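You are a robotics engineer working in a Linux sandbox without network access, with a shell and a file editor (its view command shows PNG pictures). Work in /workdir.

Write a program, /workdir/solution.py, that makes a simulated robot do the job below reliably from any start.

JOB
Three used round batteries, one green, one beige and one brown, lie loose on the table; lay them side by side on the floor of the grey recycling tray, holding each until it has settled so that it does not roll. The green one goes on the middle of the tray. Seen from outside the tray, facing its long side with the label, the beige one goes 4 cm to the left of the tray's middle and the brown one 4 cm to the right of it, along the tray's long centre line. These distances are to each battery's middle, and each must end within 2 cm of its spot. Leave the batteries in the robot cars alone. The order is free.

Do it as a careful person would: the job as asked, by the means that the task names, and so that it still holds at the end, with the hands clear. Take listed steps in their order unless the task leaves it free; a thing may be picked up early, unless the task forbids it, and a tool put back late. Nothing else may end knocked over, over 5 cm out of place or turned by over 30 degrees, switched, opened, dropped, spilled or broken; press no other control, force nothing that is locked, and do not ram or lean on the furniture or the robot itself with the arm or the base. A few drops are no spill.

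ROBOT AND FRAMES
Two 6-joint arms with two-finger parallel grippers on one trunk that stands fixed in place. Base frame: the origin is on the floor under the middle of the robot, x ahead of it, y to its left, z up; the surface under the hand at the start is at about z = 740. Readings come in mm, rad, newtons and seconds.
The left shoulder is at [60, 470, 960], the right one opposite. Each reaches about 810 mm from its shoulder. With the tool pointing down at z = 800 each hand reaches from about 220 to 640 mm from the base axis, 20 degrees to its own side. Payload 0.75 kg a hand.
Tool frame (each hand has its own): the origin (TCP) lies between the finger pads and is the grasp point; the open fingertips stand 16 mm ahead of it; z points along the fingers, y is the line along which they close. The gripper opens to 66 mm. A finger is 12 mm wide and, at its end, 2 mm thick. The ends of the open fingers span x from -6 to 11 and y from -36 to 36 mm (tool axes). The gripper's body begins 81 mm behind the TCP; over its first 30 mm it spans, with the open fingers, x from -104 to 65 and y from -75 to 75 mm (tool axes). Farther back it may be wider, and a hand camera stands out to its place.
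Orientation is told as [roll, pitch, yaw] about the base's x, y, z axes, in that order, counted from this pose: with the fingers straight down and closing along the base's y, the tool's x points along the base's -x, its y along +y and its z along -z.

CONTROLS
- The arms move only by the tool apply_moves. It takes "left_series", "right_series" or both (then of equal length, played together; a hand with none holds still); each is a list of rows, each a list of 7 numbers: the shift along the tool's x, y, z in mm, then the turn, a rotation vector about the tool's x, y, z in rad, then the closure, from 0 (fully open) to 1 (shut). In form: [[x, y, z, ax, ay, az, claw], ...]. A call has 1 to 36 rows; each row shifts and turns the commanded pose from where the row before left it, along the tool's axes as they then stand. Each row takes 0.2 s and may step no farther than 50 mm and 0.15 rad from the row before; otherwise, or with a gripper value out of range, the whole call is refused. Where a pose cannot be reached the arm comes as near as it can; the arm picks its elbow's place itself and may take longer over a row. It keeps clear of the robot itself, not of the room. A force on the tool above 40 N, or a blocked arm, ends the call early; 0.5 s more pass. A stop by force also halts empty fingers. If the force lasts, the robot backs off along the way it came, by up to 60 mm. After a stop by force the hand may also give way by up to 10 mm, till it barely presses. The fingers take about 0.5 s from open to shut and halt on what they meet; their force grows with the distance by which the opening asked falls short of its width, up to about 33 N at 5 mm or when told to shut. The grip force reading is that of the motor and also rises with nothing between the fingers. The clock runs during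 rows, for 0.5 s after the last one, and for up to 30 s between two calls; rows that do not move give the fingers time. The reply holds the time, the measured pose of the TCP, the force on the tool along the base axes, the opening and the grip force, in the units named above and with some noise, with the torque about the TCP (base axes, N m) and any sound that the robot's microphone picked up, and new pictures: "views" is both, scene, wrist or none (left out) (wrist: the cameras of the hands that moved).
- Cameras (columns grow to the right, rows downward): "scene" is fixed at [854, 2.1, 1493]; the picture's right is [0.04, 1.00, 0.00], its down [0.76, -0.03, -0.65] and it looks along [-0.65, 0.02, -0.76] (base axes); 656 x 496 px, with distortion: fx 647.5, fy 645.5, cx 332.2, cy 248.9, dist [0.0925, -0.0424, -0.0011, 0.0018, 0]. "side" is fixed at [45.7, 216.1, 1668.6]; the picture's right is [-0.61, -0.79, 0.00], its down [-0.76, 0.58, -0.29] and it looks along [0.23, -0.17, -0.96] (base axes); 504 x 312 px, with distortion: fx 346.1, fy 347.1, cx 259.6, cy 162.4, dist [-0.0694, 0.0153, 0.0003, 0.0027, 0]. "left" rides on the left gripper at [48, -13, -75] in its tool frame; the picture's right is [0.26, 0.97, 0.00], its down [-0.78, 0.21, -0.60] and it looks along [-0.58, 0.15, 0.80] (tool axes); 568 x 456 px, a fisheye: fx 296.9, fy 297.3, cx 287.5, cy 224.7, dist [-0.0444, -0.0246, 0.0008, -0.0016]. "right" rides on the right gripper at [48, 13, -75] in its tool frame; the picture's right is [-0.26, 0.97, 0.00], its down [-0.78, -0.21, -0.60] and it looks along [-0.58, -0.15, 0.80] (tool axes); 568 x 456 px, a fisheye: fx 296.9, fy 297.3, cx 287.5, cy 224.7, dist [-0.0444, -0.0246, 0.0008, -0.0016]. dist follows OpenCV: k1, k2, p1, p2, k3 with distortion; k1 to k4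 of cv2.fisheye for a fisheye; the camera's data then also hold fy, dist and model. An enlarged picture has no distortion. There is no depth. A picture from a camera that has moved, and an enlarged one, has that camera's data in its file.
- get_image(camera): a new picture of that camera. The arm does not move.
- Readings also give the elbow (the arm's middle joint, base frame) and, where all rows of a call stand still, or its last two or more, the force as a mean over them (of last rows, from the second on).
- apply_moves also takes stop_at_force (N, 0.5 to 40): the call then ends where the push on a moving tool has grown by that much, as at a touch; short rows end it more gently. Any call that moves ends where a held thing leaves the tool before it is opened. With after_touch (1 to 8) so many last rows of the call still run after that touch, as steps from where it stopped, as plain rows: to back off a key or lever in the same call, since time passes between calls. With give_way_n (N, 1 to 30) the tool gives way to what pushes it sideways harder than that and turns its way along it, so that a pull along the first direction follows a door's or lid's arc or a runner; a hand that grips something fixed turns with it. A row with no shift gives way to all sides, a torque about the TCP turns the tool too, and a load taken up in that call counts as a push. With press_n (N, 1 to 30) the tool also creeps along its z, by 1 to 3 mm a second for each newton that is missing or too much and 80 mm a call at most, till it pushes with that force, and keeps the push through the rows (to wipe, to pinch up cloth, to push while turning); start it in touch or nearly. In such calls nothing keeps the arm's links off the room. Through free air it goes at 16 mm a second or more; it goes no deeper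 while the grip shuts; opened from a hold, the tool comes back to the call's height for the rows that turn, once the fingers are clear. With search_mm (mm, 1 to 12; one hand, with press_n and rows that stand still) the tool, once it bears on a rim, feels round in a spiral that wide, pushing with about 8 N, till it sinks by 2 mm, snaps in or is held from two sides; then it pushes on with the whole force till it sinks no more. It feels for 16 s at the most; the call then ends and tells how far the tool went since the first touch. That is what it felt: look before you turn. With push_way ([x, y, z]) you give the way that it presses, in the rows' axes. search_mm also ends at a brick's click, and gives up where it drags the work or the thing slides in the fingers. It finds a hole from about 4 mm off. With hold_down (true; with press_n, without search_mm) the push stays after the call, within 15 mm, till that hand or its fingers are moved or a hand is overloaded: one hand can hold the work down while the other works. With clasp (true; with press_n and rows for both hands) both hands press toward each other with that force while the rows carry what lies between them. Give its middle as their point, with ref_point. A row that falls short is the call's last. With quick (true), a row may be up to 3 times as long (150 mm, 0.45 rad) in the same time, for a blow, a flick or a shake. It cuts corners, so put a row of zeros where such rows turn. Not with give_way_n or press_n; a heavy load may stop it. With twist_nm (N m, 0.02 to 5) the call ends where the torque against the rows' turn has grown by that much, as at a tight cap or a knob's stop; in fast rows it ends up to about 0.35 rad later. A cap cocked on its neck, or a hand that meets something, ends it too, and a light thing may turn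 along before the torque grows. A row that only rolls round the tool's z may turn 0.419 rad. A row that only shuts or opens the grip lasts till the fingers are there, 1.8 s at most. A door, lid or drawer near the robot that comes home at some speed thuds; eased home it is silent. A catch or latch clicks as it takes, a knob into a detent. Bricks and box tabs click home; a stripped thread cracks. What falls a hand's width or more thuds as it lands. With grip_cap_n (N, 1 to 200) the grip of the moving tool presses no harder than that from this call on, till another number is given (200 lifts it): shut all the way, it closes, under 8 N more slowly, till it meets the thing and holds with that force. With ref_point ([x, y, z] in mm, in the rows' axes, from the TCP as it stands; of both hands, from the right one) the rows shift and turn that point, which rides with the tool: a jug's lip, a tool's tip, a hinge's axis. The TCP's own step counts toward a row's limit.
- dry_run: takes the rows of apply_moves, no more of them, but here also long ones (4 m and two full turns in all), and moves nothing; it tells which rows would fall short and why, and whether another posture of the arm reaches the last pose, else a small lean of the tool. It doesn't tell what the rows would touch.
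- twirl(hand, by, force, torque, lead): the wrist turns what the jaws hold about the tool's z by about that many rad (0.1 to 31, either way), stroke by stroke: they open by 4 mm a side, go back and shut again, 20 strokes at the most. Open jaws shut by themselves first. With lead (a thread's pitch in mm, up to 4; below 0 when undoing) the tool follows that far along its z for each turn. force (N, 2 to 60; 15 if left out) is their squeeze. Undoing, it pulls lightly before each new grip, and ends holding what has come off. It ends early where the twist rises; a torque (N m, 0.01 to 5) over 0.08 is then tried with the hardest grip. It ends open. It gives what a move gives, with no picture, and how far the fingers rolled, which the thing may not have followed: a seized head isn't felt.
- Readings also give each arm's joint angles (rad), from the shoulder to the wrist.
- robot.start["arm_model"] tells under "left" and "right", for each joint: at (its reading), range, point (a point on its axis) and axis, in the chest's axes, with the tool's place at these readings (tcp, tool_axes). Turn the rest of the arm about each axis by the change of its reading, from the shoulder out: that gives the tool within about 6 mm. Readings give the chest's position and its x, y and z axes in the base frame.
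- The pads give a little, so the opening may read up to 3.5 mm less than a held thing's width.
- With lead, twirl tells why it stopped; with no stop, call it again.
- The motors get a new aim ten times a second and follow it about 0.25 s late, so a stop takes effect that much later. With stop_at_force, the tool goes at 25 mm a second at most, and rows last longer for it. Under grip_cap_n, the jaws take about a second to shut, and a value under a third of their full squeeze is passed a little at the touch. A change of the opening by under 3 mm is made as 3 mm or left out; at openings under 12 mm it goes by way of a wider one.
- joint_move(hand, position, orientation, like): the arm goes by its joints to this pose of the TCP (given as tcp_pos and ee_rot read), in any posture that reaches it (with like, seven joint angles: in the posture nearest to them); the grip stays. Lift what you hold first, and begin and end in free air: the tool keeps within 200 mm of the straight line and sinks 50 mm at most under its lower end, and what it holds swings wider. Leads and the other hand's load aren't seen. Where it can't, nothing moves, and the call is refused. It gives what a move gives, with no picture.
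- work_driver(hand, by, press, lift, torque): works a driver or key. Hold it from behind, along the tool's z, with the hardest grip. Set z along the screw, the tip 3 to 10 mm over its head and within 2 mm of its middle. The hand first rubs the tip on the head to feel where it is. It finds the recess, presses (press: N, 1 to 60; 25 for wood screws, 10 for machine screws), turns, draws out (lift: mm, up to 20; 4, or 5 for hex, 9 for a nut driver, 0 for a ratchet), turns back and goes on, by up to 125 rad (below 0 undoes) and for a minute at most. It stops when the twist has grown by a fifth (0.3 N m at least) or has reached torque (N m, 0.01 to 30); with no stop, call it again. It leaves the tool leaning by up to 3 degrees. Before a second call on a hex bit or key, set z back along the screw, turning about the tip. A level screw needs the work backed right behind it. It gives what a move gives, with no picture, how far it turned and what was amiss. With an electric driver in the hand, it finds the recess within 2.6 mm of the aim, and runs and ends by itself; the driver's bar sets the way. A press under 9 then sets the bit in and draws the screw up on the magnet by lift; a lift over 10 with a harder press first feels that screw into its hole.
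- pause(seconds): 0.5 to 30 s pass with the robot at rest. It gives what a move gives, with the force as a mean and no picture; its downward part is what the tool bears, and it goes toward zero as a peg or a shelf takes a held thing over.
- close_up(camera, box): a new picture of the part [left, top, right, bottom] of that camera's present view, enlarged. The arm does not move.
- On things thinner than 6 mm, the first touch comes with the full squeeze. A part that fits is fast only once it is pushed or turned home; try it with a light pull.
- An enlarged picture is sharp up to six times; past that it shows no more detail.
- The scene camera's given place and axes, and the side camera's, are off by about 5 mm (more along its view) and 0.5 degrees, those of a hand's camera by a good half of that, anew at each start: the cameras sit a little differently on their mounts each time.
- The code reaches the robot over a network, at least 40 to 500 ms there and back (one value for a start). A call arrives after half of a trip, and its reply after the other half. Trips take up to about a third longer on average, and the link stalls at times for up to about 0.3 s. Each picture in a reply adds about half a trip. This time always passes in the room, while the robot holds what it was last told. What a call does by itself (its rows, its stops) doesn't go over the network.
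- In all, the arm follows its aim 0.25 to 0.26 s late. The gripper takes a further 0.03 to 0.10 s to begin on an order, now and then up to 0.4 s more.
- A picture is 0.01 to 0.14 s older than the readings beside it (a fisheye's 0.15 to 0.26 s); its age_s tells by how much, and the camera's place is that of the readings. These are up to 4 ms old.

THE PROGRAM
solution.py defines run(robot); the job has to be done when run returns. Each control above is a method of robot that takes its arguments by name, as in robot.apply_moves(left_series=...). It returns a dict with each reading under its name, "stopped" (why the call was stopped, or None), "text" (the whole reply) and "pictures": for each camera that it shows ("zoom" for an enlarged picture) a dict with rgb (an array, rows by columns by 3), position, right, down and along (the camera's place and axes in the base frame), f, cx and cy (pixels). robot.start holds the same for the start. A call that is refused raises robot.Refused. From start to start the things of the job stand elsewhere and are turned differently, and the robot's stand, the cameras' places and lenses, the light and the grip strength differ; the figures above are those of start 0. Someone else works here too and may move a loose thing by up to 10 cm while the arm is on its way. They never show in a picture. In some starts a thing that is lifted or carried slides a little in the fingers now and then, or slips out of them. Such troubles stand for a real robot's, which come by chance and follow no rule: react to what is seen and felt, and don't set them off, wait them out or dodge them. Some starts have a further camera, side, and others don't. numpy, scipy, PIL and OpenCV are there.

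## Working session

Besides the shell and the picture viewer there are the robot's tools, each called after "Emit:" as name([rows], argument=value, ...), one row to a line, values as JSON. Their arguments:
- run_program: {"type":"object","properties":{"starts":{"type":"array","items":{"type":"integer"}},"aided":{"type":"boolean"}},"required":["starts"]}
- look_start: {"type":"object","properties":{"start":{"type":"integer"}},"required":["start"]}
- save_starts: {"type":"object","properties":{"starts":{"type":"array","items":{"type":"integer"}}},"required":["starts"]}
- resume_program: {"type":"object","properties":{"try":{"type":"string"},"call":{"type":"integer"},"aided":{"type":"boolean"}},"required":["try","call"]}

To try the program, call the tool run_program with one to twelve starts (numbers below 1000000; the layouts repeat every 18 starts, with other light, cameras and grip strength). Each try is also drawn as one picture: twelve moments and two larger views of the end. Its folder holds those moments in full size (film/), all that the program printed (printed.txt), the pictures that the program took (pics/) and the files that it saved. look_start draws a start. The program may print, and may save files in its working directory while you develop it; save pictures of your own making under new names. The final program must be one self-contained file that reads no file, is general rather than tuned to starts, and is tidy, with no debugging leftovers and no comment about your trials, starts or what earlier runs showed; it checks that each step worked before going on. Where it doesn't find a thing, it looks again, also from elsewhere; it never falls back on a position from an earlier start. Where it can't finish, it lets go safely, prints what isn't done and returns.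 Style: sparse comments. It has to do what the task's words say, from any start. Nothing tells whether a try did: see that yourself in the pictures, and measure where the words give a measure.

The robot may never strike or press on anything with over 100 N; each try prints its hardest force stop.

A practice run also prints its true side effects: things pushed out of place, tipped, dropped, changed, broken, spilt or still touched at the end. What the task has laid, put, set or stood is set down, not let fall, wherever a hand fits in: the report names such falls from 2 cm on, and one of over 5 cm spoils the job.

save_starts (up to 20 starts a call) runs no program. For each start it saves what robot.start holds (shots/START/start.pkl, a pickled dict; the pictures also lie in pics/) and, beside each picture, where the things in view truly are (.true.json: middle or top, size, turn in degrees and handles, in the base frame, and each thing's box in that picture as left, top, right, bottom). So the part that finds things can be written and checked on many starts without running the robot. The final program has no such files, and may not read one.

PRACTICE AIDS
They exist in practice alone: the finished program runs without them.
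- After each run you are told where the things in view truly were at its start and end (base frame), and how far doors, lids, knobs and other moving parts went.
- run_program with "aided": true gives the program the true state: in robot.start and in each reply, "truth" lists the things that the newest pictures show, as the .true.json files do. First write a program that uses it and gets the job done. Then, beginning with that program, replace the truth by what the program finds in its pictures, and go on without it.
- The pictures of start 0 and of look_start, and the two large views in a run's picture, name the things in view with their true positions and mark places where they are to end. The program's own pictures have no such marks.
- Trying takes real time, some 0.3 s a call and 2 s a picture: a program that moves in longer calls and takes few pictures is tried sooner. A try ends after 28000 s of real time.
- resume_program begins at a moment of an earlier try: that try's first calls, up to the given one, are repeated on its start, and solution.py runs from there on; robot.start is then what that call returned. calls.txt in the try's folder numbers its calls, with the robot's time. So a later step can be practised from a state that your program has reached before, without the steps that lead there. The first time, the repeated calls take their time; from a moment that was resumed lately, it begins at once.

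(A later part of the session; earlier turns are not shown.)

View /tmp/a.png

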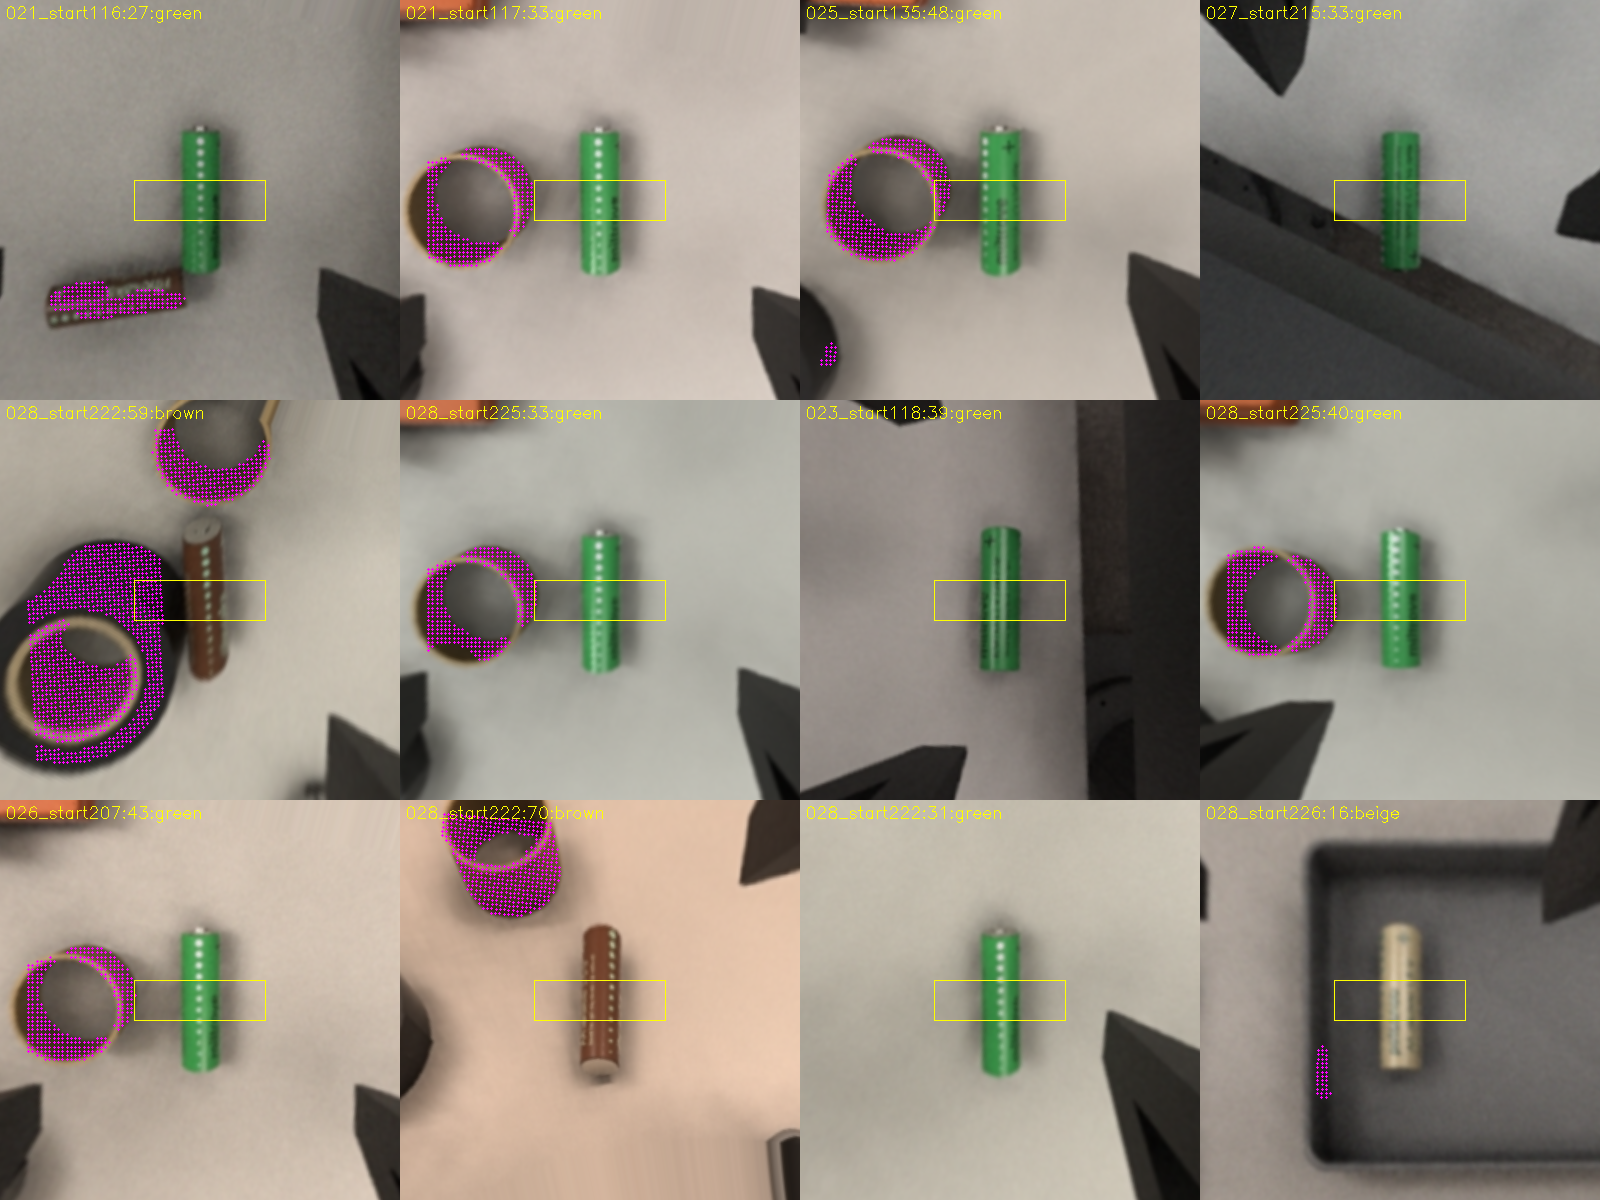

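Emit:
run_program(starts=[243,261,231,232,233,234,235,236,237,238,239,240])

```text
start 243: the program ran to its end; ended at 440 s after 306 calls; force stops 0; side effects: none; picture: runs/029_start243/film.png
truly, at the start (base frame, mm): rechargeable battery middle [439.0, -106.0, 747.0], turned -90.0 degrees; grey recycling tray floor top [349.0, 135.0, 742.0], turned 104.0 degrees; alkaline battery middle [286.0, 272.0, 747.0], turned -90.0 degrees; alkaline battery middle [361.0, -154.0, 747.0], turned -90.0 degrees; grey recycling tray middle [349.0, 135.0, 751.0], turned 104.0 degrees; empty tape core middle [483.0, -105.0, 749.0], turned -90.0 degrees; pliers middle [475.0, 130.0, 748.0], turned -98.0 degrees; marker pen middle [478.0, 310.0, 749.0], turned -70.0 degrees; tester plunger middle [523.0, -173.0, 759.0], slid to -0.0 (shut 0.0, open 8.0); insulating tape middle [538.0, -40.0, 749.0], turned -90.0 degrees; battery tester middle [523.0, -215.0, 753.0], turned -90.0 degrees; cross screwdriver middle [473.0, 480.0, 755.0], turned -77.0 degrees; blue battery tray middle [555.0, -400.0, 751.0], turned -90.0 degrees
truly, at the end (base frame, mm): rechargeable battery middle [353.0, 135.0, 751.0], turned 14.0 degrees; grey recycling tray floor top [349.0, 135.0, 742.0], turned 104.0 degrees; alkaline battery middle [363.0, 102.0, 751.0], turned 14.0 degrees; alkaline battery middle [346.0, 173.0, 751.0], turned 15.0 degrees; cross screwdriver middle [473.0, 480.0, 755.0], turned -77.0 degrees; sponge middle [435.0, -590.0, 756.0]; marker pen middle [478.0, 310.0, 749.0], turned -70.0 degrees; blue battery tray middle [555.0, -400.0, 751.0], turned -90.0 degrees; battery tester middle [523.0, -215.0, 753.0], turned -90.0 degrees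; grey recycling tray middle [349.0, 135.0, 751.0], turned 104.0 degrees; kitchen scale tare button middle [324.0, 735.0, 759.0], slid to -0.0 (shut 0.0, open 2.0); sprung charger contact middle [549.0, -637.0, 760.0], slid to -0.0 (shut 0.0, open 3.0); tester plunger middle [523.0, -173.0, 759.0], slid to -0.0 (shut 0.0, open 8.0); pliers middle [475.0, 130.0, 748.0], turned -98.0 degrees; charger lid middle [574.0, -655.0, 772.0], turned to -0.0 degrees (shut 0.0, open 105.0); battery charger middle [570.0, -655.0, 754.0], turned -90.0 degrees
truly, parts that move: tester plunger slides from 0 (shut) to 8 (open) mm: -0 at the start, -0 to -0 on the way, -0 at the end; kitchen scale tare button slides from 0 (shut) to 2 (open) mm: -0 at the start, -0 to -0 on the way, -0 at the end; test wheel turns from 0 (shut) to 360 (open) degrees: -0 at the start, -0 to -0 on the way, -0 at the end; charger lid turns from 0 (shut) to 105 (open) degrees: -0 at the start, -0 to -0 on the way, -0 at the end; drive wheel turns from 0 (shut) to 360 (open) degrees: -0 at the start, -0 to -0 on the way, -0 at the end; sprung charger contact slides from 0 (shut) to 3 (open) mm: -0 at the start, -0 to -0 on the way, -0 at the end
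Setback: the brown battery needs another approach
Setback: the green battery needs another approach
The green battery lies on its spot.
The brown battery lies on its spot.
The beige battery lies on its spot.

start 261: the program ran to its end; ended at 519 s after 319 calls; force stops 0; side effects: none; picture: runs/029_start261/film.png
truly, at the start (base frame, mm): rechargeable battery middle [439.0, -106.0, 747.0], turned -90.0 degrees; grey recycling tray floor top [349.0, 135.0, 742.0], turned 104.0 degrees; alkaline battery middle [286.0, 272.0, 747.0], turned -90.0 degrees; alkaline battery middle [361.0, -154.0, 747.0], turned -90.0 degrees; grey recycling tray middle [349.0, 135.0, 751.0], turned 104.0 degrees; pliers middle [475.0, 130.0, 748.0], turned -98.0 degrees; empty tape core middle [483.0, -105.0, 749.0], turned -90.0 degrees; marker pen middle [478.0, 310.0, 749.0], turned -70.0 degrees; insulating tape middle [538.0, -40.0, 749.0], turned -90.0 degrees; tester plunger middle [523.0, -173.0, 759.0], slid to -0.0 (shut 0.0, open 8.0); battery tester middle [523.0, -215.0, 753.0], turned -90.0 degrees; cross screwdriver middle [473.0, 480.0, 755.0], turned -78.0 degrees
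truly, at the end (base frame, mm): rechargeable battery middle [356.0, 132.0, 751.0], turned 15.0 degrees; grey recycling tray floor top [349.0, 135.0, 742.0], turned 104.0 degrees; alkaline battery middle [355.0, 101.0, 751.0], turned 16.0 degrees; alkaline battery middle [460.0, -155.0, 747.0], turned -5.0 degrees; cross screwdriver middle [473.0, 480.0, 755.0], turned -78.0 degrees; sponge middle [435.0, -590.0, 756.0]; marker pen middle [478.0, 310.0, 749.0], turned -70.0 degrees; blue battery tray middle [555.0, -400.0, 751.0], turned -90.0 degrees; battery tester middle [523.0, -215.0, 753.0], turned -90.0 degrees; sprung charger contact middle [549.0, -637.0, 760.0], slid to -0.0 (shut 0.0, open 3.0); grey recycling tray middle [349.0, 135.0, 751.0], turned 104.0 degrees; kitchen scale tare button middle [324.0, 735.0, 759.0], slid to -0.0 (shut 0.0, open 2.0); tester plunger middle [523.0, -173.0, 759.0], slid to -0.0 (shut 0.0, open 8.0); charger lid middle [574.0, -655.0, 772.0], turned to -0.0 degrees (shut 0.0, open 105.0); pliers middle [475.0, 130.0, 748.0], turned -98.0 degrees; battery charger middle [570.0, -655.0, 754.0], turned -90.0 degrees
truly, parts that move: tester plunger slides from 0 (shut) to 8 (open) mm: -0 at the start, -0 to -0 on the way, -0 at the end; kitchen scale tare button slides from 0 (shut) to 2 (open) mm: -0 at the start, -0 to -0 on the way, -0 at the end; test wheel turns from 0 (shut) to 360 (open) degrees: -0 at the start, -0 to -0 on the way, -0 at the end; charger lid turns from 0 (shut) to 105 (open) degrees: -0 at the start, -0 to -0 on the way, -0 at the end; drive wheel turns from 0 (shut) to 360 (open) degrees: -0 at the start, -0 to -0 on the way, -0 at the end; upload button slides from 0 (shut) to 1 (open) mm: -0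 at the start, -0 to -0 on the way, -0 at the end; sprung charger contact slides from 0 (shut) to 3 (open) mm: -0 at the start, -0 to -0 on the way, -0 at the end
Setback: the brown battery is not where it was seen
Setback: the brown battery is not where it was seen
Setback: the brown battery is not where it was seen
Setback: the brown battery is not where it was seen
The green battery lies on its spot.
Not done: the brown battery.
The beige battery lies on its spot.

start 231: the program ran to its end; ended at 266 s after 192 calls; force stops 0; side effects: none; picture: runs/029_start231/film.png
truly, at the start (base frame, mm): rechargeable battery middle [343.0, -57.0, 747.0], turned -90.0 degrees; grey recycling tray floor top [308.0, 139.0, 742.0], turned -163.0 degrees; alkaline battery middle [361.0, 387.0, 747.0], turned -90.0 degrees; alkaline battery middle [386.0, -36.0, 747.0], turned -90.0 degrees; grey recycling tray middle [308.0, 139.0, 751.0], turned -163.0 degrees; empty tape core middle [484.0, -105.0, 749.0], turned -90.0 degrees; marker pen middle [479.0, 310.0, 749.0], turned -70.0 degrees; pliers middle [476.0, 130.0, 748.0], turned -98.0 degrees; cross screwdriver middle [474.0, 480.0, 755.0], turned -78.0 degrees; insulating tape middle [539.0, -40.0, 749.0], turned -90.0 degrees; tester plunger middle [524.0, -173.0, 759.0], slid to -0.0 (shut 0.0, open 8.0); battery tester middle [524.0, -215.0, 753.0], turned -90.0 degrees; kitchen scale tare button middle [324.0, 735.0, 759.0], slid to -0.0 (shut 0.0, open 2.0)
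truly, at the end (base frame, mm): rechargeable battery middle [305.0, 136.0, 751.0], turned -73.0 degrees; grey recycling tray floor top [308.0, 139.0, 742.0], turned -163.0 degrees; alkaline battery middle [343.0, 149.0, 751.0], turned -74.0 degrees; alkaline battery middle [267.0, 125.0, 751.0], turned -74.0 degrees; cross screwdriver middle [474.0, 480.0, 755.0], turned -78.0 degrees; sponge middle [435.0, -590.0, 756.0]; marker pen middle [479.0, 310.0, 749.0], turned -70.0 degrees; blue battery tray middle [555.0, -400.0, 751.0], turned -90.0 degrees; battery tester middle [524.0, -215.0, 753.0], turned -90.0 degrees; sprung charger contact middle [549.0, -637.0, 760.0], slid to -0.0 (shut 0.0, open 3.0); grey recycling tray middle [308.0, 139.0, 751.0], turned -163.0 degrees; kitchen scale tare button middle [324.0, 735.0, 759.0], slid to -0.0 (shut 0.0, open 2.0); tester plunger middle [524.0, -173.0, 759.0], slid to -0.0 (shut 0.0, open 8.0); charger lid middle [574.0, -655.0, 772.0], turned to -0.0 degrees (shut 0.0, open 105.0); pliers middle [476.0, 130.0, 748.0], turned -98.0 degrees; battery charger middle [570.0, -655.0, 754.0], turned -90.0 degrees
truly, parts that move: tester plunger slides from 0 (shut) to 8 (open) mm: -0 at the start, -0 to -0 on the way, -0 at the end; kitchen scale tare button slides from 0 (shut) to 2 (open) mm: -0 at the start, -0 to -0 on the way, -0 at the end; test wheel turns from 0 (shut) to 360 (open) degrees: -0 at the start, -0 to -0 on the way, -0 at the end; charger lid turns from 0 (shut) to 105 (open) degrees: -0 at the start, -0 to -0 on the way, -0 at the end; drive wheel turns from 0 (shut) to 360 (open) degrees: -0 at the start, -0 to -0 on the way, -0 at the end; sprung charger contact slides from 0 (shut) to 3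 (open) mm: -0 at the start, -0 to -0 on the way, -0 at the end
The green battery lies on its spot.
The brown battery lies on its spot.
The beige battery lies on its spot.

start 232: the program ran to its end; ended at 289 s after 187 calls; force stops 0; side effects: none; picture: runs/029_start232/film.png
truly, at the start (base frame, mm): rechargeable battery middle [365.0, -78.0, 747.0], turned -90.0 degrees; grey recycling tray floor top [388.0, 107.0, 742.0], turned -166.0 degrees; alkaline battery middle [288.0, 444.0, 747.0], turned -90.0 degrees; alkaline battery middle [405.0, -38.0, 747.0], turned -90.0 degrees; grey recycling tray middle [388.0, 107.0, 751.0], turned -166.0 degrees; pliers middle [527.0, 198.0, 748.0], turned -98.0 degrees; marker pen middle [530.0, 378.0, 749.0], turned -70.0 degrees; empty tape core middle [535.0, -37.0, 749.0], turned -90.0 degrees; tester plunger middle [575.0, -105.0, 759.0], slid to -0.0 (shut 0.0, open 8.0); insulating tape middle [590.0, 28.0, 749.0], turned -90.0 degrees; battery tester middle [575.0, -147.0, 753.0], turned -90.0 degrees; cross screwdriver middle [525.0, 548.0, 755.0], turned -78.0 degrees
truly, at the end (base frame, mm): rechargeable battery middle [386.0, 101.0, 751.0], turned -77.0 degrees; grey recycling tray floor top [388.0, 106.0, 742.0], turned -166.0 degrees; alkaline battery middle [424.0, 116.0, 751.0], turned -76.0 degrees; alkaline battery middle [345.0, 103.0, 751.0], turned -78.0 degrees; sponge middle [435.0, -590.0, 756.0]; marker pen middle [530.0, 378.0, 749.0], turned -70.0 degrees; cross screwdriver middle [525.0, 548.0, 755.0], turned -78.0 degrees; blue battery tray middle [555.0, -400.0, 751.0], turned -90.0 degrees; pliers middle [527.0, 198.0, 748.0], turned -98.0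 degrees; sprung charger contact middle [549.0, -637.0, 760.0], slid to -0.0 (shut 0.0, open 3.0); charger lid middle [574.0, -655.0, 772.0], turned to -0.0 degrees (shut 0.0, open 105.0); grey recycling tray middle [388.0, 106.0, 751.0], turned -166.0 degrees; battery charger middle [570.0, -655.0, 754.0], turned -90.0 degrees; iron cord middle [683.0, -525.0, 748.0]; kitchen scale middle [410.0, 790.0, 749.0], turned -90.0 degrees; test wheel middle [705.0, -326.0, 790.0], turned to -0.0 degrees (shut 0.0, open 360.0)
truly, parts that move: tester plunger slides from 0 (shut) to 8 (open) mm: -0 at the start, -0 to -0 on the way, -0 at the end; kitchen scale tare button slides from 0 (shut) to 2 (open) mm: -0 at the start, -0 to -0 on the way, -0 at the end; charger lid turns from 0 (shut) to 105 (open) degrees: -0 at the start, -0 to -0 on the way, -0 at the end; test wheel turns from 0 (shut) to 360 (open) degrees: -0 at the start, -0 to -0 on the way, -0 at the end; drive wheel turns from 0 (shut) to 360 (open) degrees: -0 at the start, -0 to -0 on the way, -0 at the end; sprung charger contact slides from 0 (shut) to 3 (open) mm: -0 at the start, -0 to -0 on the way, -0 at the end
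The green battery lies on its spot.
The brown battery lies on its spot.
The beige battery lies on its spot.

start 233: the program ran to its end; ended at 287 s after 164 calls; force stops 0; side effects: none; picture: runs/029_start233/film.png
truly, at the start (base frame, mm): rechargeable battery middle [270.0, -219.0, 747.0], turned -90.0 degrees; grey recycling tray floor top [337.0, 1.0, 742.0], turned 40.0 degrees; alkaline battery middle [265.0, 287.0, 747.0], turned -90.0 degrees; alkaline battery middle [484.0, -156.0, 747.0], turned -90.0 degrees; marker pen middle [480.0, 165.0, 749.0], turned -70.0 degrees; empty tape core middle [485.0, -250.0, 749.0], turned -90.0 degrees; insulating tape middle [540.0, -185.0, 749.0], turned -90.0 degrees; cross screwdriver middle [475.0, 335.0, 755.0], turned -78.0 degrees; grey recycling tray middle [337.0, 1.0, 751.0], turned 40.0 degrees; tester plunger middle [525.0, -318.0, 759.0], slid to -0.0 (shut 0.0, open 8.0); pliers middle [477.0, -15.0, 748.0], turned -98.0 degrees; battery tester middle [525.0, -360.0, 753.0], turned -90.0 degrees; computer power plug middle [701.0, 262.0, 744.0], turned -54.0 degrees; jumper wire middle [771.0, -175.0, 861.0]; drive wheel middle [731.0, -189.0, 773.0], turned to -0.0 degrees (shut 0.0, open 360.0); distance sensor middle [743.0, 101.0, 792.0], turned -92.0 degrees
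truly, at the end (base frame, mm): rechargeable battery middle [341.0, 1.0, 751.0], turned -49.0 degrees; grey recycling tray floor top [338.0, 1.0, 742.0], turned 40.0 degrees; alkaline battery middle [317.0, -23.0, 751.0], turned -50.0 degrees; alkaline battery middle [371.0, 29.0, 751.0], turned -48.0 degrees; cross screwdriver middle [475.0, 335.0, 755.0], turned -78.0 degrees; blue battery tray middle [505.0, -500.0, 751.0], turned -90.0 degrees; kitchen scale tare button middle [274.0, 635.0, 759.0], slid to -0.0 (shut 0.0, open 2.0); battery tester middle [525.0, -360.0, 753.0], turned -90.0 degrees; tester plunger middle [525.0, -318.0, 759.0], slid to -0.0 (shut 0.0, open 8.0); empty tape core middle [485.0, -250.0, 749.0], turned -90.0 degrees; sponge middle [385.0, -690.0, 756.0]; kitchen scale middle [360.0, 690.0, 749.0], turned -90.0 degrees; test wheel middle [655.0, -426.0, 790.0], turned to -0.0 degrees (shut 0.0, open 360.0); marker pen middle [480.0, 165.0, 749.0], turned -70.0 degrees; insulating tape middle [540.0, -185.0, 749.0], turned -90.0 degrees; motor test rig middle [675.0, -400.0, 770.0], turned -90.0 degrees
truly, parts that move: tester plunger slides from 0 (shut) to 8 (open) mm: -0 at the start, -0 to -0 on the way, -0 at the end; drive wheel turns from 0 (shut) to 360 (open) degrees: -0 at the start, -0 to -0 on the way, -0 at the end; kitchen scale tare button slides from 0 (shut) to 2 (open) mm: -0 at the start, -0 to -0 on the way, -0 at the end; test wheel turns from 0 (shut) to 360 (open) degrees: -0 at the start, -0 to -0 on the way, -0 at the end
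The green battery lies on its spot.
The brown battery lies on its spot.
The beige battery lies on its spot.

start 234: the program ran to its end; ended at 404 s after 216 calls; force stops 0; side effects: none; picture: runs/029_start234/film.png
truly, at the start (base frame, mm): rechargeable battery middle [395.0, -143.0, 747.0], turned -90.0 degrees; grey recycling tray floor top [369.0, 47.0, 742.0], turned 64.0 degrees; alkaline battery middle [301.0, 274.0, 747.0], turned -90.0 degrees; alkaline battery middle [513.0, -189.0, 747.0], turned -90.0 degrees; grey recycling tray middle [369.0, 47.0, 751.0], turned 64.0 degrees; pliers middle [577.0, 137.0, 748.0], turned -98.0 degrees; marker pen middle [580.0, 317.0, 749.0], turned -70.0 degrees; insulating tape middle [640.0, -33.0, 749.0], turned -90.0 degrees; empty tape core middle [585.0, -98.0, 749.0], turned -90.0 degrees; tester plunger middle [625.0, -166.0, 759.0], slid to -0.0 (shut 0.0, open 8.0); battery tester middle [625.0, -208.0, 753.0], turned -90.0 degrees; cross screwdriver middle [575.0, 487.0, 755.0], turned -78.0 degrees
truly, at the end (base frame, mm): rechargeable battery middle [369.0, 49.0, 751.0], turned 152.0 degrees; grey recycling tray floor top [370.0, 48.0, 742.0], turned 64.0 degrees; alkaline battery middle [353.0, 12.0, 751.0], turned -26.0 degrees; alkaline battery middle [391.0, 82.0, 751.0], turned -25.0 degrees; cross screwdriver middle [575.0, 487.0, 755.0], turned -78.0 degrees; kitchen scale tare button middle [374.0, 685.0, 759.0], slid to -0.0 (shut 0.0, open 2.0); sponge middle [485.0, -640.0, 756.0]; marker pen middle [580.0, 317.0, 749.0], turned -70.0 degrees; blue battery tray middle [605.0, -450.0, 751.0], turned -90.0 degrees; kitchen scale middle [460.0, 740.0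, 749.0], turned -90.0 degrees; sprung charger contact middle [599.0, -687.0, 760.0], slid to -0.0 (shut 0.0, open 3.0); pliers middle [577.0, 137.0, 748.0], turned -98.0 degrees; battery tester middle [625.0, -208.0, 753.0], turned -90.0 degrees; grey recycling tray middle [370.0, 48.0, 751.0], turned 64.0 degrees; tester plunger middle [625.0, -166.0, 759.0], slid to -0.0 (shut 0.0, open 8.0); charger lid middle [624.0, -705.0, 772.0], turned to -0.0 degrees (shut 0.0, open 105.0)
truly, parts that move: tester plunger slides from 0 (shut) to 8 (open) mm: -0 at the start, -0 to -0 on the way, -0 at the end; kitchen scale tare button slides from 0 (shut) to 2 (open) mm: -0 at the start, -0 to -0 on the way, -0 at the end; charger lid turns from 0 (shut) to 105 (open) degrees: -0 at the start, -0 to -0 on the way, -0 at the end; test wheel turns from 0 (shut) to 360 (open) degrees: -0 at the start, -0 to -0 on the way, -0 at the end; drive wheel turns from 0 (shut) to 360 (open) degrees: -0 at the start, -0 to -0 on the way, -0 at the end; sprung charger contact slides from 0 (shut) to 3 (open) mm: -0 at the start, -0 to -0 on the way, -0 at the end
The green battery lies on its spot.
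The brown battery lies on its spot.
The beige battery lies on its spot.

start 235: the program ran to its end; ended at 269 s after 168 calls; force stops 0; side effects: none; picture: runs/029_start235/film.png
truly, at the start (base frame, mm): rechargeable battery middle [319.0, -101.0, 747.0], turned -90.0 degrees; grey recycling tray floor top [349.0, 39.0, 742.0], turned -172.0 degrees; alkaline battery middle [403.0, 361.0, 747.0], turned -90.0 degrees; alkaline battery middle [458.0, -60.0, 747.0], turned -90.0 degrees; marker pen middle [530.0, 244.0, 749.0], turned -70.0 degrees; grey recycling tray middle [349.0, 39.0, 751.0], turned -172.0 degrees; cross screwdriver middle [525.0, 414.0, 755.0], turned -77.0 degrees; empty tape core middle [535.0, -171.0, 749.0], turned -90.0 degrees; pliers middle [527.0, 64.0, 748.0], turned -98.0 degrees; insulating tape middle [590.0, -106.0, 749.0], turned -90.0 degrees; tester plunger middle [575.0, -239.0, 759.0], slid to -0.0 (shut 0.0, open 8.0); battery tester middle [575.0, -281.0, 753.0], turned -90.0 degrees; computer power plug middle [751.0, 263.0, 744.0], turned -54.0 degrees; kitchen scale tare button middle [324.0, 635.0, 759.0], slid to -0.0 (shut 0.0, open 2.0)
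truly, at the end (base frame, mm): rechargeable battery middle [349.0, 43.0, 751.0], turned -82.0 degrees; grey recycling tray floor top [350.0, 39.0, 742.0], turned -172.0 degrees; alkaline battery middle [389.0, 56.0, 751.0], turned -84.0 degrees; alkaline battery middle [312.0, 37.0, 751.0], turned -81.0 degrees; cross screwdriver middle [525.0, 414.0, 755.0], turned -77.0 degrees; blue battery tray middle [555.0, -500.0, 751.0], turned -90.0 degrees; kitchen scale middle [410.0, 690.0, 749.0], turned -90.0 degrees; marker pen middle [530.0, 244.0, 749.0], turned -70.0 degrees; sponge middle [435.0, -690.0, 756.0]; battery tester middle [575.0, -281.0, 753.0], turned -90.0 degrees; tester plunger middle [575.0, -239.0, 759.0], slid to -0.0 (shut 0.0, open 8.0); empty tape core middle [535.0, -171.0, 749.0], turned -90.0 degrees; test wheel middle [705.0, -426.0, 790.0], turned to -0.0 degrees (shut 0.0, open 360.0); sprung charger contact middle [549.0, -737.0, 760.0], slid to -0.0 (shut 0.0, open 3.0); motor test rig middle [725.0, -400.0, 770.0], turned -90.0 degrees; grey recycling tray middle [350.0, 39.0, 751.0], turned -172.0 degrees
truly, parts that move: tester plunger slides from 0 (shut) to 8 (open) mm: -0 at the start, -0 to -0 on the way, -0 at the end; kitchen scale tare button slides from 0 (shut) to 2 (open) mm: -0 at the start, -0 to -0 on the way, -0 at the end; test wheel turns from 0 (shut) to 360 (open) degrees: -0 at the start, -0 to -0 on the way, -0 at the end; charger lid turns from 0 (shut) to 105 (open) degrees: -0 at the start, -0 to -0 on the way, -0 at the end; drive wheel turns from 0 (shut) to 360 (open) degrees: -0 at the start, -0 to -0 on the way, -0 at the end; sprung charger contact slides from 0 (shut) to 3 (open) mm: -0 at the start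, -0 to -0 on the way, -0 at the end
The green battery lies on its spot.
The brown battery lies on its spot.
The beige battery lies on its spot.

start 236: the program ran to its end; ended at 302 s after 178 calls; force stops 0; side effects: none; picture: runs/029_start236/film.png
truly, at the start (base frame, mm): rechargeable battery middle [290.0, -167.0, 747.0], turned -90.0 degrees; grey recycling tray floor top [290.0, 31.0, 742.0], turned -105.0 degrees; alkaline battery middle [339.0, 169.0, 747.0], turned -90.0 degrees; alkaline battery middle [343.0, -218.0, 747.0], turned -90.0 degrees; empty tape core middle [431.0, -205.0, 749.0], turned -90.0 degrees; insulating tape middle [486.0, -140.0, 749.0], turned -90.0 degrees; tester plunger middle [471.0, -273.0, 759.0], slid to -0.0 (shut 0.0, open 8.0); grey recycling tray middle [290.0, 31.0, 751.0], turned -105.0 degrees; pliers middle [423.0, 30.0, 748.0], turned -98.0 degrees; battery tester middle [471.0, -315.0, 753.0], turned -90.0 degrees; marker pen middle [426.0, 210.0, 749.0], turned -70.0 degrees; cross screwdriver middle [421.0, 380.0, 755.0], turned -78.0 degrees; blue battery tray middle [555.0, -500.0, 751.0], turned -90.0 degrees; drive wheel middle [781.0, -189.0, 773.0], turned to -0.0 degrees (shut 0.0, open 360.0); test wheel middle [705.0, -426.0, 790.0], turned to -0.0 degrees (shut 0.0, open 360.0); jumper wire middle [800.0, -150.0, 809.0]
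truly, at the end (base frame, mm): rechargeable battery middle [288.0, 27.0, 751.0], turned 165.0 degrees; grey recycling tray floor top [290.0, 31.0, 742.0], turned -105.0 degrees; alkaline battery middle [299.0, 73.0, 751.0], turned -15.0 degrees; alkaline battery middle [276.0, -11.0, 751.0], turned 166.0 degrees; cross screwdriver middle [421.0, 380.0, 755.0], turned -78.0 degrees; battery tester middle [471.0, -315.0, 753.0], turned -90.0 degrees; tester plunger middle [471.0, -273.0, 759.0], slid to -0.0 (shut 0.0, open 8.0); kitchen scale tare button middle [324.0, 635.0, 759.0], slid to -0.0 (shut 0.0, open 2.0); blue battery tray middle [555.0, -500.0, 751.0], turned -90.0 degrees; empty tape core middle [431.0, -205.0, 749.0], turned -90.0 degrees; marker pen middle [426.0, 210.0, 749.0], turned -70.0 degrees; sponge middle [435.0, -690.0, 756.0]; kitchen scale middle [410.0, 690.0, 749.0], turned -90.0 degrees; insulating tape middle [486.0, -140.0, 749.0], turned -90.0 degrees; test wheel middle [705.0, -426.0, 790.0], turned to -0.0 degrees (shut 0.0, open 360.0); sprung charger contact middle [549.0, -737.0, 760.0], slid to -0.0 (shut 0.0, open 3.0)
truly, parts that move: tester plunger slides from 0 (shut) to 8 (open) mm: -0 at the start, -0 to -0 on the way, -0 at the end; drive wheel turns from 0 (shut) to 360 (open) degrees: -0 at the start, -0 to -0 on the way, -0 at the end; test wheel turns from 0 (shut) to 360 (open) degrees: -0 at the start, -0 to -0 on the way, -0 at the end; kitchen scale tare button slides from 0 (shut) to 2 (open) mm: -0 at the start, -0 to -0 on the way, -0 at the end; sprung charger contact slides from 0 (shut) to 3 (open) mm: -0 at the start, -0 to -0 on the way, -0 at the end
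The green battery lies on its spot.
The brown battery lies on its spot.
The beige battery lies on its spot.

start 237: the program ran to its end; ended at 281 s after 173 calls; force stops 0; side effects: none; picture: runs/029_start237/film.png
truly, at the start (base frame, mm): rechargeable battery middle [360.0, -193.0, 747.0], turned -90.0 degrees; grey recycling tray floor top [352.0, -24.0, 742.0], turned 15.0 degrees; alkaline battery middle [390.0, 365.0, 747.0], turned -90.0 degrees; alkaline battery middle [516.0, -234.0, 747.0], turned -90.0 degrees; tester plunger middle [614.0, -223.0, 759.0], slid to -0.0 (shut 0.0, open 8.0); empty tape core middle [574.0, -155.0, 749.0], turned -90.0 degrees; battery tester middle [614.0, -265.0, 753.0], turned -90.0 degrees; marker pen middle [569.0, 260.0, 749.0], turned -70.0 degrees; pliers middle [566.0, 80.0, 748.0], turned -98.0 degrees; blue battery tray middle [555.0, -450.0, 751.0], turned -90.0 degrees; insulating tape middle [629.0, -90.0, 749.0], turned -90.0 degrees; test wheel middle [705.0, -376.0, 790.0], turned to -0.0 degrees (shut 0.0, open 360.0); grey recycling tray middle [352.0, -24.0, 751.0], turned 15.0 degrees; motor test rig middle [725.0, -350.0, 770.0], turned -90.0 degrees; cross screwdriver middle [564.0, 430.0, 755.0], turned -77.0 degrees; drive wheel middle [781.0, -139.0, 773.0], turned to -0.0 degrees (shut 0.0, open 360.0)
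truly, at the end (base frame, mm): rechargeable battery middle [358.0, -22.0, 751.0], turned -75.0 degrees; grey recycling tray floor top [353.0, -24.0, 742.0], turned 15.0 degrees; alkaline battery middle [314.0, -31.0, 751.0], turned -75.0 degrees; alkaline battery middle [392.0, -14.0, 751.0], turned -77.0 degrees; cross screwdriver middle [564.0, 430.0, 755.0], turned -77.0 degrees; sponge middle [435.0, -640.0, 756.0]; blue battery tray middle [555.0, -450.0, 751.0], turned -90.0 degrees; kitchen scale tare button middle [324.0, 685.0, 759.0], slid to -0.0 (shut 0.0, open 2.0); marker pen middle [569.0, 260.0, 749.0], turned -70.0 degrees; kitchen scale middle [410.0, 740.0, 749.0], turned -90.0 degrees; battery tester middle [614.0, -265.0, 753.0], turned -90.0 degrees; sprung charger contact middle [549.0, -687.0, 760.0], slid to -0.0 (shut 0.0, open 3.0); tester plunger middle [614.0, -223.0, 759.0], slid to -0.0 (shut 0.0, open 8.0); charger lid middle [574.0, -705.0, 772.0], turned to -0.0 degrees (shut 0.0, open 105.0); test wheel middle [705.0, -376.0, 790.0], turned to -0.0 degrees (shut 0.0, open 360.0); empty tape core middle [574.0, -155.0, 749.0], turned -90.0 degrees
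truly, parts that move: tester plunger slides from 0 (shut) to 8 (open) mm: -0 at the start, -0 to -0 on the way, -0 at the end; test wheel turns from 0 (shut) to 360 (open) degrees: -0 at the start, -0 to -0 on the way, -0 at the end; drive wheel turns from 0 (shut) to 360 (open) degrees: -0 at the start, -0 to -0 on the way, -0 at the end; kitchen scale tare button slides from 0 (shut) to 2 (open) mm: -0 at the start, -0 to -0 on the way, -0 at the end; charger lid turns from 0 (shut) to 105 (open) degrees: -0 at the start, -0 to -0 on the way, -0 at the end; sprung charger contact slides from 0 (shut) to 3 (open) mm: -0 at the start, -0 to -0 on the way, -0 at the end
The green battery lies on its spot.
The brown battery lies on its spot.
The beige battery lies on its spot.

start 238: the program ran to its end; ended at 481 s after 283 calls; force stops 0; side effects: none; picture: runs/029_start238/film.png
truly, at the start (base frame, mm): rechargeable battery middle [439.0, -153.0, 747.0], turned -90.0 degrees; grey recycling tray floor top [387.0, 110.0, 742.0], turned -176.0 degrees; alkaline battery middle [319.0, 232.0, 747.0], turned -90.0 degrees; alkaline battery middle [488.0, -184.0, 747.0], turned -90.0 degrees; marker pen middle [580.0, 270.0, 749.0], turned -70.0 degrees; grey recycling tray middle [387.0, 110.0, 751.0], turned -176.0 degrees; pliers middle [577.0, 90.0, 748.0], turned -98.0 degrees; cross screwdriver middle [575.0, 440.0, 755.0], turned -77.0 degrees; empty tape core middle [585.0, -145.0, 749.0], turned -90.0 degrees; insulating tape middle [640.0, -80.0, 749.0], turned -90.0 degrees; tester plunger middle [625.0, -213.0, 759.0], slid to -0.0 (shut 0.0, open 8.0); battery tester middle [625.0, -255.0, 753.0], turned -90.0 degrees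; computer power plug middle [801.0, 263.0, 744.0], turned -54.0 degrees; kitchen scale tare button middle [374.0, 635.0, 759.0], slid to -0.0 (shut 0.0, open 2.0)
truly, at the end (base frame, mm): rechargeable battery middle [391.0, 114.0, 751.0], turned -86.0 degrees; grey recycling tray floor top [388.0, 109.0, 742.0], turned -176.0 degrees; alkaline battery middle [425.0, 115.0, 751.0], turned -87.0 degrees; alkaline battery middle [349.0, 110.0, 751.0], turned -87.0 degrees; kitchen scale tare button middle [374.0, 635.0, 759.0], slid to -0.0 (shut 0.0, open 2.0); cross screwdriver middle [575.0, 440.0, 755.0], turned -77.0 degrees; kitchen scale middle [460.0, 690.0, 749.0], turned -90.0 degrees; blue battery tray middle [605.0, -500.0, 751.0], turned -90.0 degrees; marker pen middle [580.0, 270.0, 749.0], turned -70.0 degrees; sponge middle [485.0, -690.0, 756.0]; grey recycling tray middle [388.0, 109.0, 751.0], turned -176.0 degrees; battery tester middle [625.0, -255.0, 753.0], turned -90.0 degrees; tester plunger middle [625.0, -213.0, 759.0], slid to -0.0 (shut 0.0, open 8.0); empty tape core middle [585.0, -145.0, 749.0], turned -90.0 degrees; sprung charger contact middle [599.0, -737.0, 760.0], slid to -0.0 (shut 0.0, open 3.0); pliers middle [577.0, 90.0, 748.0], turned -98.0 degrees
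truly, parts that move: tester plunger slides from 0 (shut) to 8 (open) mm: -0 at the start, -0 to -0 on the way, -0 at the end; kitchen scale tare button slides from 0 (shut) to 2 (open) mm: -0 at the start, -0 to -0 on the way, -0 at the end; drive wheel turns from 0 (shut) to 360 (open) degrees: -0 at the start, -0 to -0 on the way, -0 at the end; test wheel turns from 0 (shut) to 360 (open) degrees: -0 at the start, -0 to -0 on the way, -0 at the end; sprung charger contact slides from 0 (shut) to 3 (open) mm: -0 at the start, -0 to -0 on the way, -0 at the end
The green battery lies on its spot.
The brown battery lies on its spot.
The beige battery lies on its spot.

start 239: the program ran to its end; ended at 394 s after 263 calls; force stops 0; side effects: none; picture: runs/029_start239/film.png
truly, at the start (base frame, mm): rechargeable battery middle [419.0, -114.0, 747.0], turned -90.0 degrees; grey recycling tray floor top [348.0, 19.0, 742.0], turned -9.0 degrees; alkaline battery middle [313.0, 357.0, 747.0], turned -90.0 degrees; alkaline battery middle [371.0, -202.0, 747.0], turned -90.0 degrees; empty tape core middle [489.0, -155.0, 749.0], turned -90.0 degrees; marker pen middle [484.0, 260.0, 749.0], turned -70.0 degrees; pliers middle [481.0, 80.0, 748.0], turned -98.0 degrees; insulating tape middle [544.0, -90.0, 749.0], turned -90.0 degrees; grey recycling tray middle [348.0, 19.0, 751.0], turned -9.0 degrees; tester plunger middle [529.0, -223.0, 759.0], slid to -0.0 (shut 0.0, open 8.0); battery tester middle [529.0, -265.0, 753.0], turned -90.0 degrees; cross screwdriver middle [479.0, 430.0, 755.0], turned -78.0 degrees
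truly, at the end (base frame, mm): rechargeable battery middle [351.0, 20.0, 751.0], turned -98.0 degrees; grey recycling tray floor top [349.0, 19.0, 742.0], turned -9.0 degrees; alkaline battery middle [308.0, 32.0, 751.0], turned -99.0 degrees; alkaline battery middle [387.0, 14.0, 751.0], turned -98.0 degrees; cross screwdriver middle [479.0, 430.0, 755.0], turned -78.0 degrees; marker pen middle [484.0, 260.0, 749.0], turned -70.0 degrees; battery tester middle [529.0, -265.0, 753.0], turned -90.0 degrees; sponge middle [485.0, -640.0, 756.0]; blue battery tray middle [605.0, -450.0, 751.0], turned -90.0 degrees; tester plunger middle [529.0, -223.0, 759.0], slid to -0.0 (shut 0.0, open 8.0); empty tape core middle [489.0, -155.0, 749.0], turned -90.0 degrees; kitchen scale middle [460.0, 740.0, 749.0], turned -90.0 degrees; sprung charger contact middle [599.0, -687.0, 760.0], slid to -0.0 (shut 0.0, open 3.0); pliers middle [481.0, 80.0, 748.0], turned -98.0 degrees; charger lid middle [624.0, -705.0, 772.0], turned to -0.0 degrees (shut 0.0, open 105.0); insulating tape middle [544.0, -90.0, 749.0], turned -90.0 degrees
truly, parts that move: tester plunger slides from 0 (shut) to 8 (open) mm: -0 at the start, -0 to -0 on the way, -0 at the end; kitchen scale tare button slides from 0 (shut) to 2 (open) mm: -0 at the start, -0 to -0 on the way, -0 at the end; charger lid turns from 0 (shut) to 105 (open) degrees: -0 at the start, -0 to -0 on the way, -0 at the end; drive wheel turns from 0 (shut) to 360 (open) degrees: -0 at the start, -0 to -0 on the way, -0 at the end; test wheel turns from 0 (shut) to 360 (open) degrees: -0 at the start, -0 to -0 on the way, -0 at the end; sprung charger contact slides from 0 (shut) to 3 (open) mm: -0 at the start, -0 to -0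 on the way, -0 at the end
Setback: the left arm was stopped: stopped in row 9 (left hand): the held thing left the tool; the commanded pose is now the measured one
Setback: the left arm was stopped: stopped in row 9 (left hand): the held thing left the tool; the commanded pose is now the measured one
The green battery lies on its spot.
The brown battery lies on its spot.
The beige battery lies on its spot.

start 240: the program ran to its end; ended at 304 s after 219 calls; force stops 0; side effects: none; picture: runs/029_start240/film.png
truly, at the start (base frame, mm): rechargeable battery middle [354.0, -103.0, 747.0], turned -90.0 degrees; grey recycling tray floor top [342.0, 121.0, 742.0], turned 157.0 degrees; alkaline battery middle [301.0, 325.0, 747.0], turned -90.0 degrees; alkaline battery middle [447.0, 0.0, 747.0], turned -90.0 degrees; empty tape core middle [485.0, -65.0, 749.0], turned -90.0 degrees; tester plunger middle [525.0, -133.0, 759.0], slid to -0.0 (shut 0.0, open 8.0); marker pen middle [480.0, 350.0, 749.0], turned -70.0 degrees; insulating tape middle [540.0, 0.0, 749.0], turned -90.0 degrees; battery tester middle [525.0, -175.0, 753.0], turned -90.0 degrees; pliers middle [477.0, 170.0, 748.0], turned -98.0 degrees; grey recycling tray middle [342.0, 121.0, 751.0], turned 157.0 degrees; cross screwdriver middle [475.0, 520.0, 755.0], turned -78.0 degrees; jumper wire middle [750.0, -100.0, 809.0]; drive wheel middle [731.0, -139.0, 773.0], turned to -0.0 degrees (shut 0.0, open 360.0); jumper wire middle [752.0, -104.0, 803.0]; jumper wire middle [771.0, -125.0, 861.0]
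truly, at the end (base frame, mm): rechargeable battery middle [342.0, 126.0, 751.0], turned -112.0 degrees; grey recycling tray floor top [343.0, 120.0, 742.0], turned 157.0 degrees; alkaline battery middle [382.0, 109.0, 751.0], turned -112.0 degrees; alkaline battery middle [307.0, 141.0, 751.0], turned -113.0 degrees; marker pen middle [480.0, 350.0, 749.0], turned -70.0 degrees; cross screwdriver middle [475.0, 520.0, 755.0], turned -78.0 degrees; blue battery tray middle [505.0, -450.0, 751.0], turned -90.0 degrees; sponge middle [385.0, -640.0, 756.0]; pliers middle [477.0, 170.0, 748.0], turned -98.0 degrees; sprung charger contact middle [499.0, -687.0, 760.0], slid to -0.0 (shut 0.0, open 3.0); grey recycling tray middle [343.0, 120.0, 751.0], turned 157.0 degrees; test wheel middle [655.0, -376.0, 790.0], turned to -0.0 degrees (shut 0.0, open 360.0); kitchen scale middle [360.0, 740.0, 749.0], turned -90.0 degrees; battery tester middle [525.0, -175.0, 753.0], turned -90.0 degrees; charger lid middle [524.0, -705.0, 772.0], turned to -0.0 degrees (shut 0.0, open 105.0); battery charger middle [520.0, -705.0, 754.0], turned -90.0 degrees
truly, parts that move: tester plunger slides from 0 (shut) to 8 (open) mm: -0 at the start, -0 to -0 on the way, -0 at the end; drive wheel turns from 0 (shut) to 360 (open) degrees: -0 at the start, -0 to -0 on the way, -0 at the end; kitchen scale tare button slides from 0 (shut) to 2 (open) mm: -0 at the start, -0 to -0 on the way, -0 at the end; test wheel turns from 0 (shut) to 360 (open) degrees: -0 at the start, -0 to -0 on the way, -0 at the end; charger lid turns from 0 (shut) to 105 (open) degrees: -0 at the start, -0 to -0 on the way, -0 at the end; sprung charger contact slides from 0 (shut) to 3 (open) mm: -0 at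 the start, -0 to -0 on the way, -0 at the end
Setback: the left arm was stopped: stopped in row 10 (left hand): the held thing left the tool; the commanded pose is now the measured one
The green battery lies on its spot.
The brown battery lies on its spot.
The beige battery lies on its spot.
```

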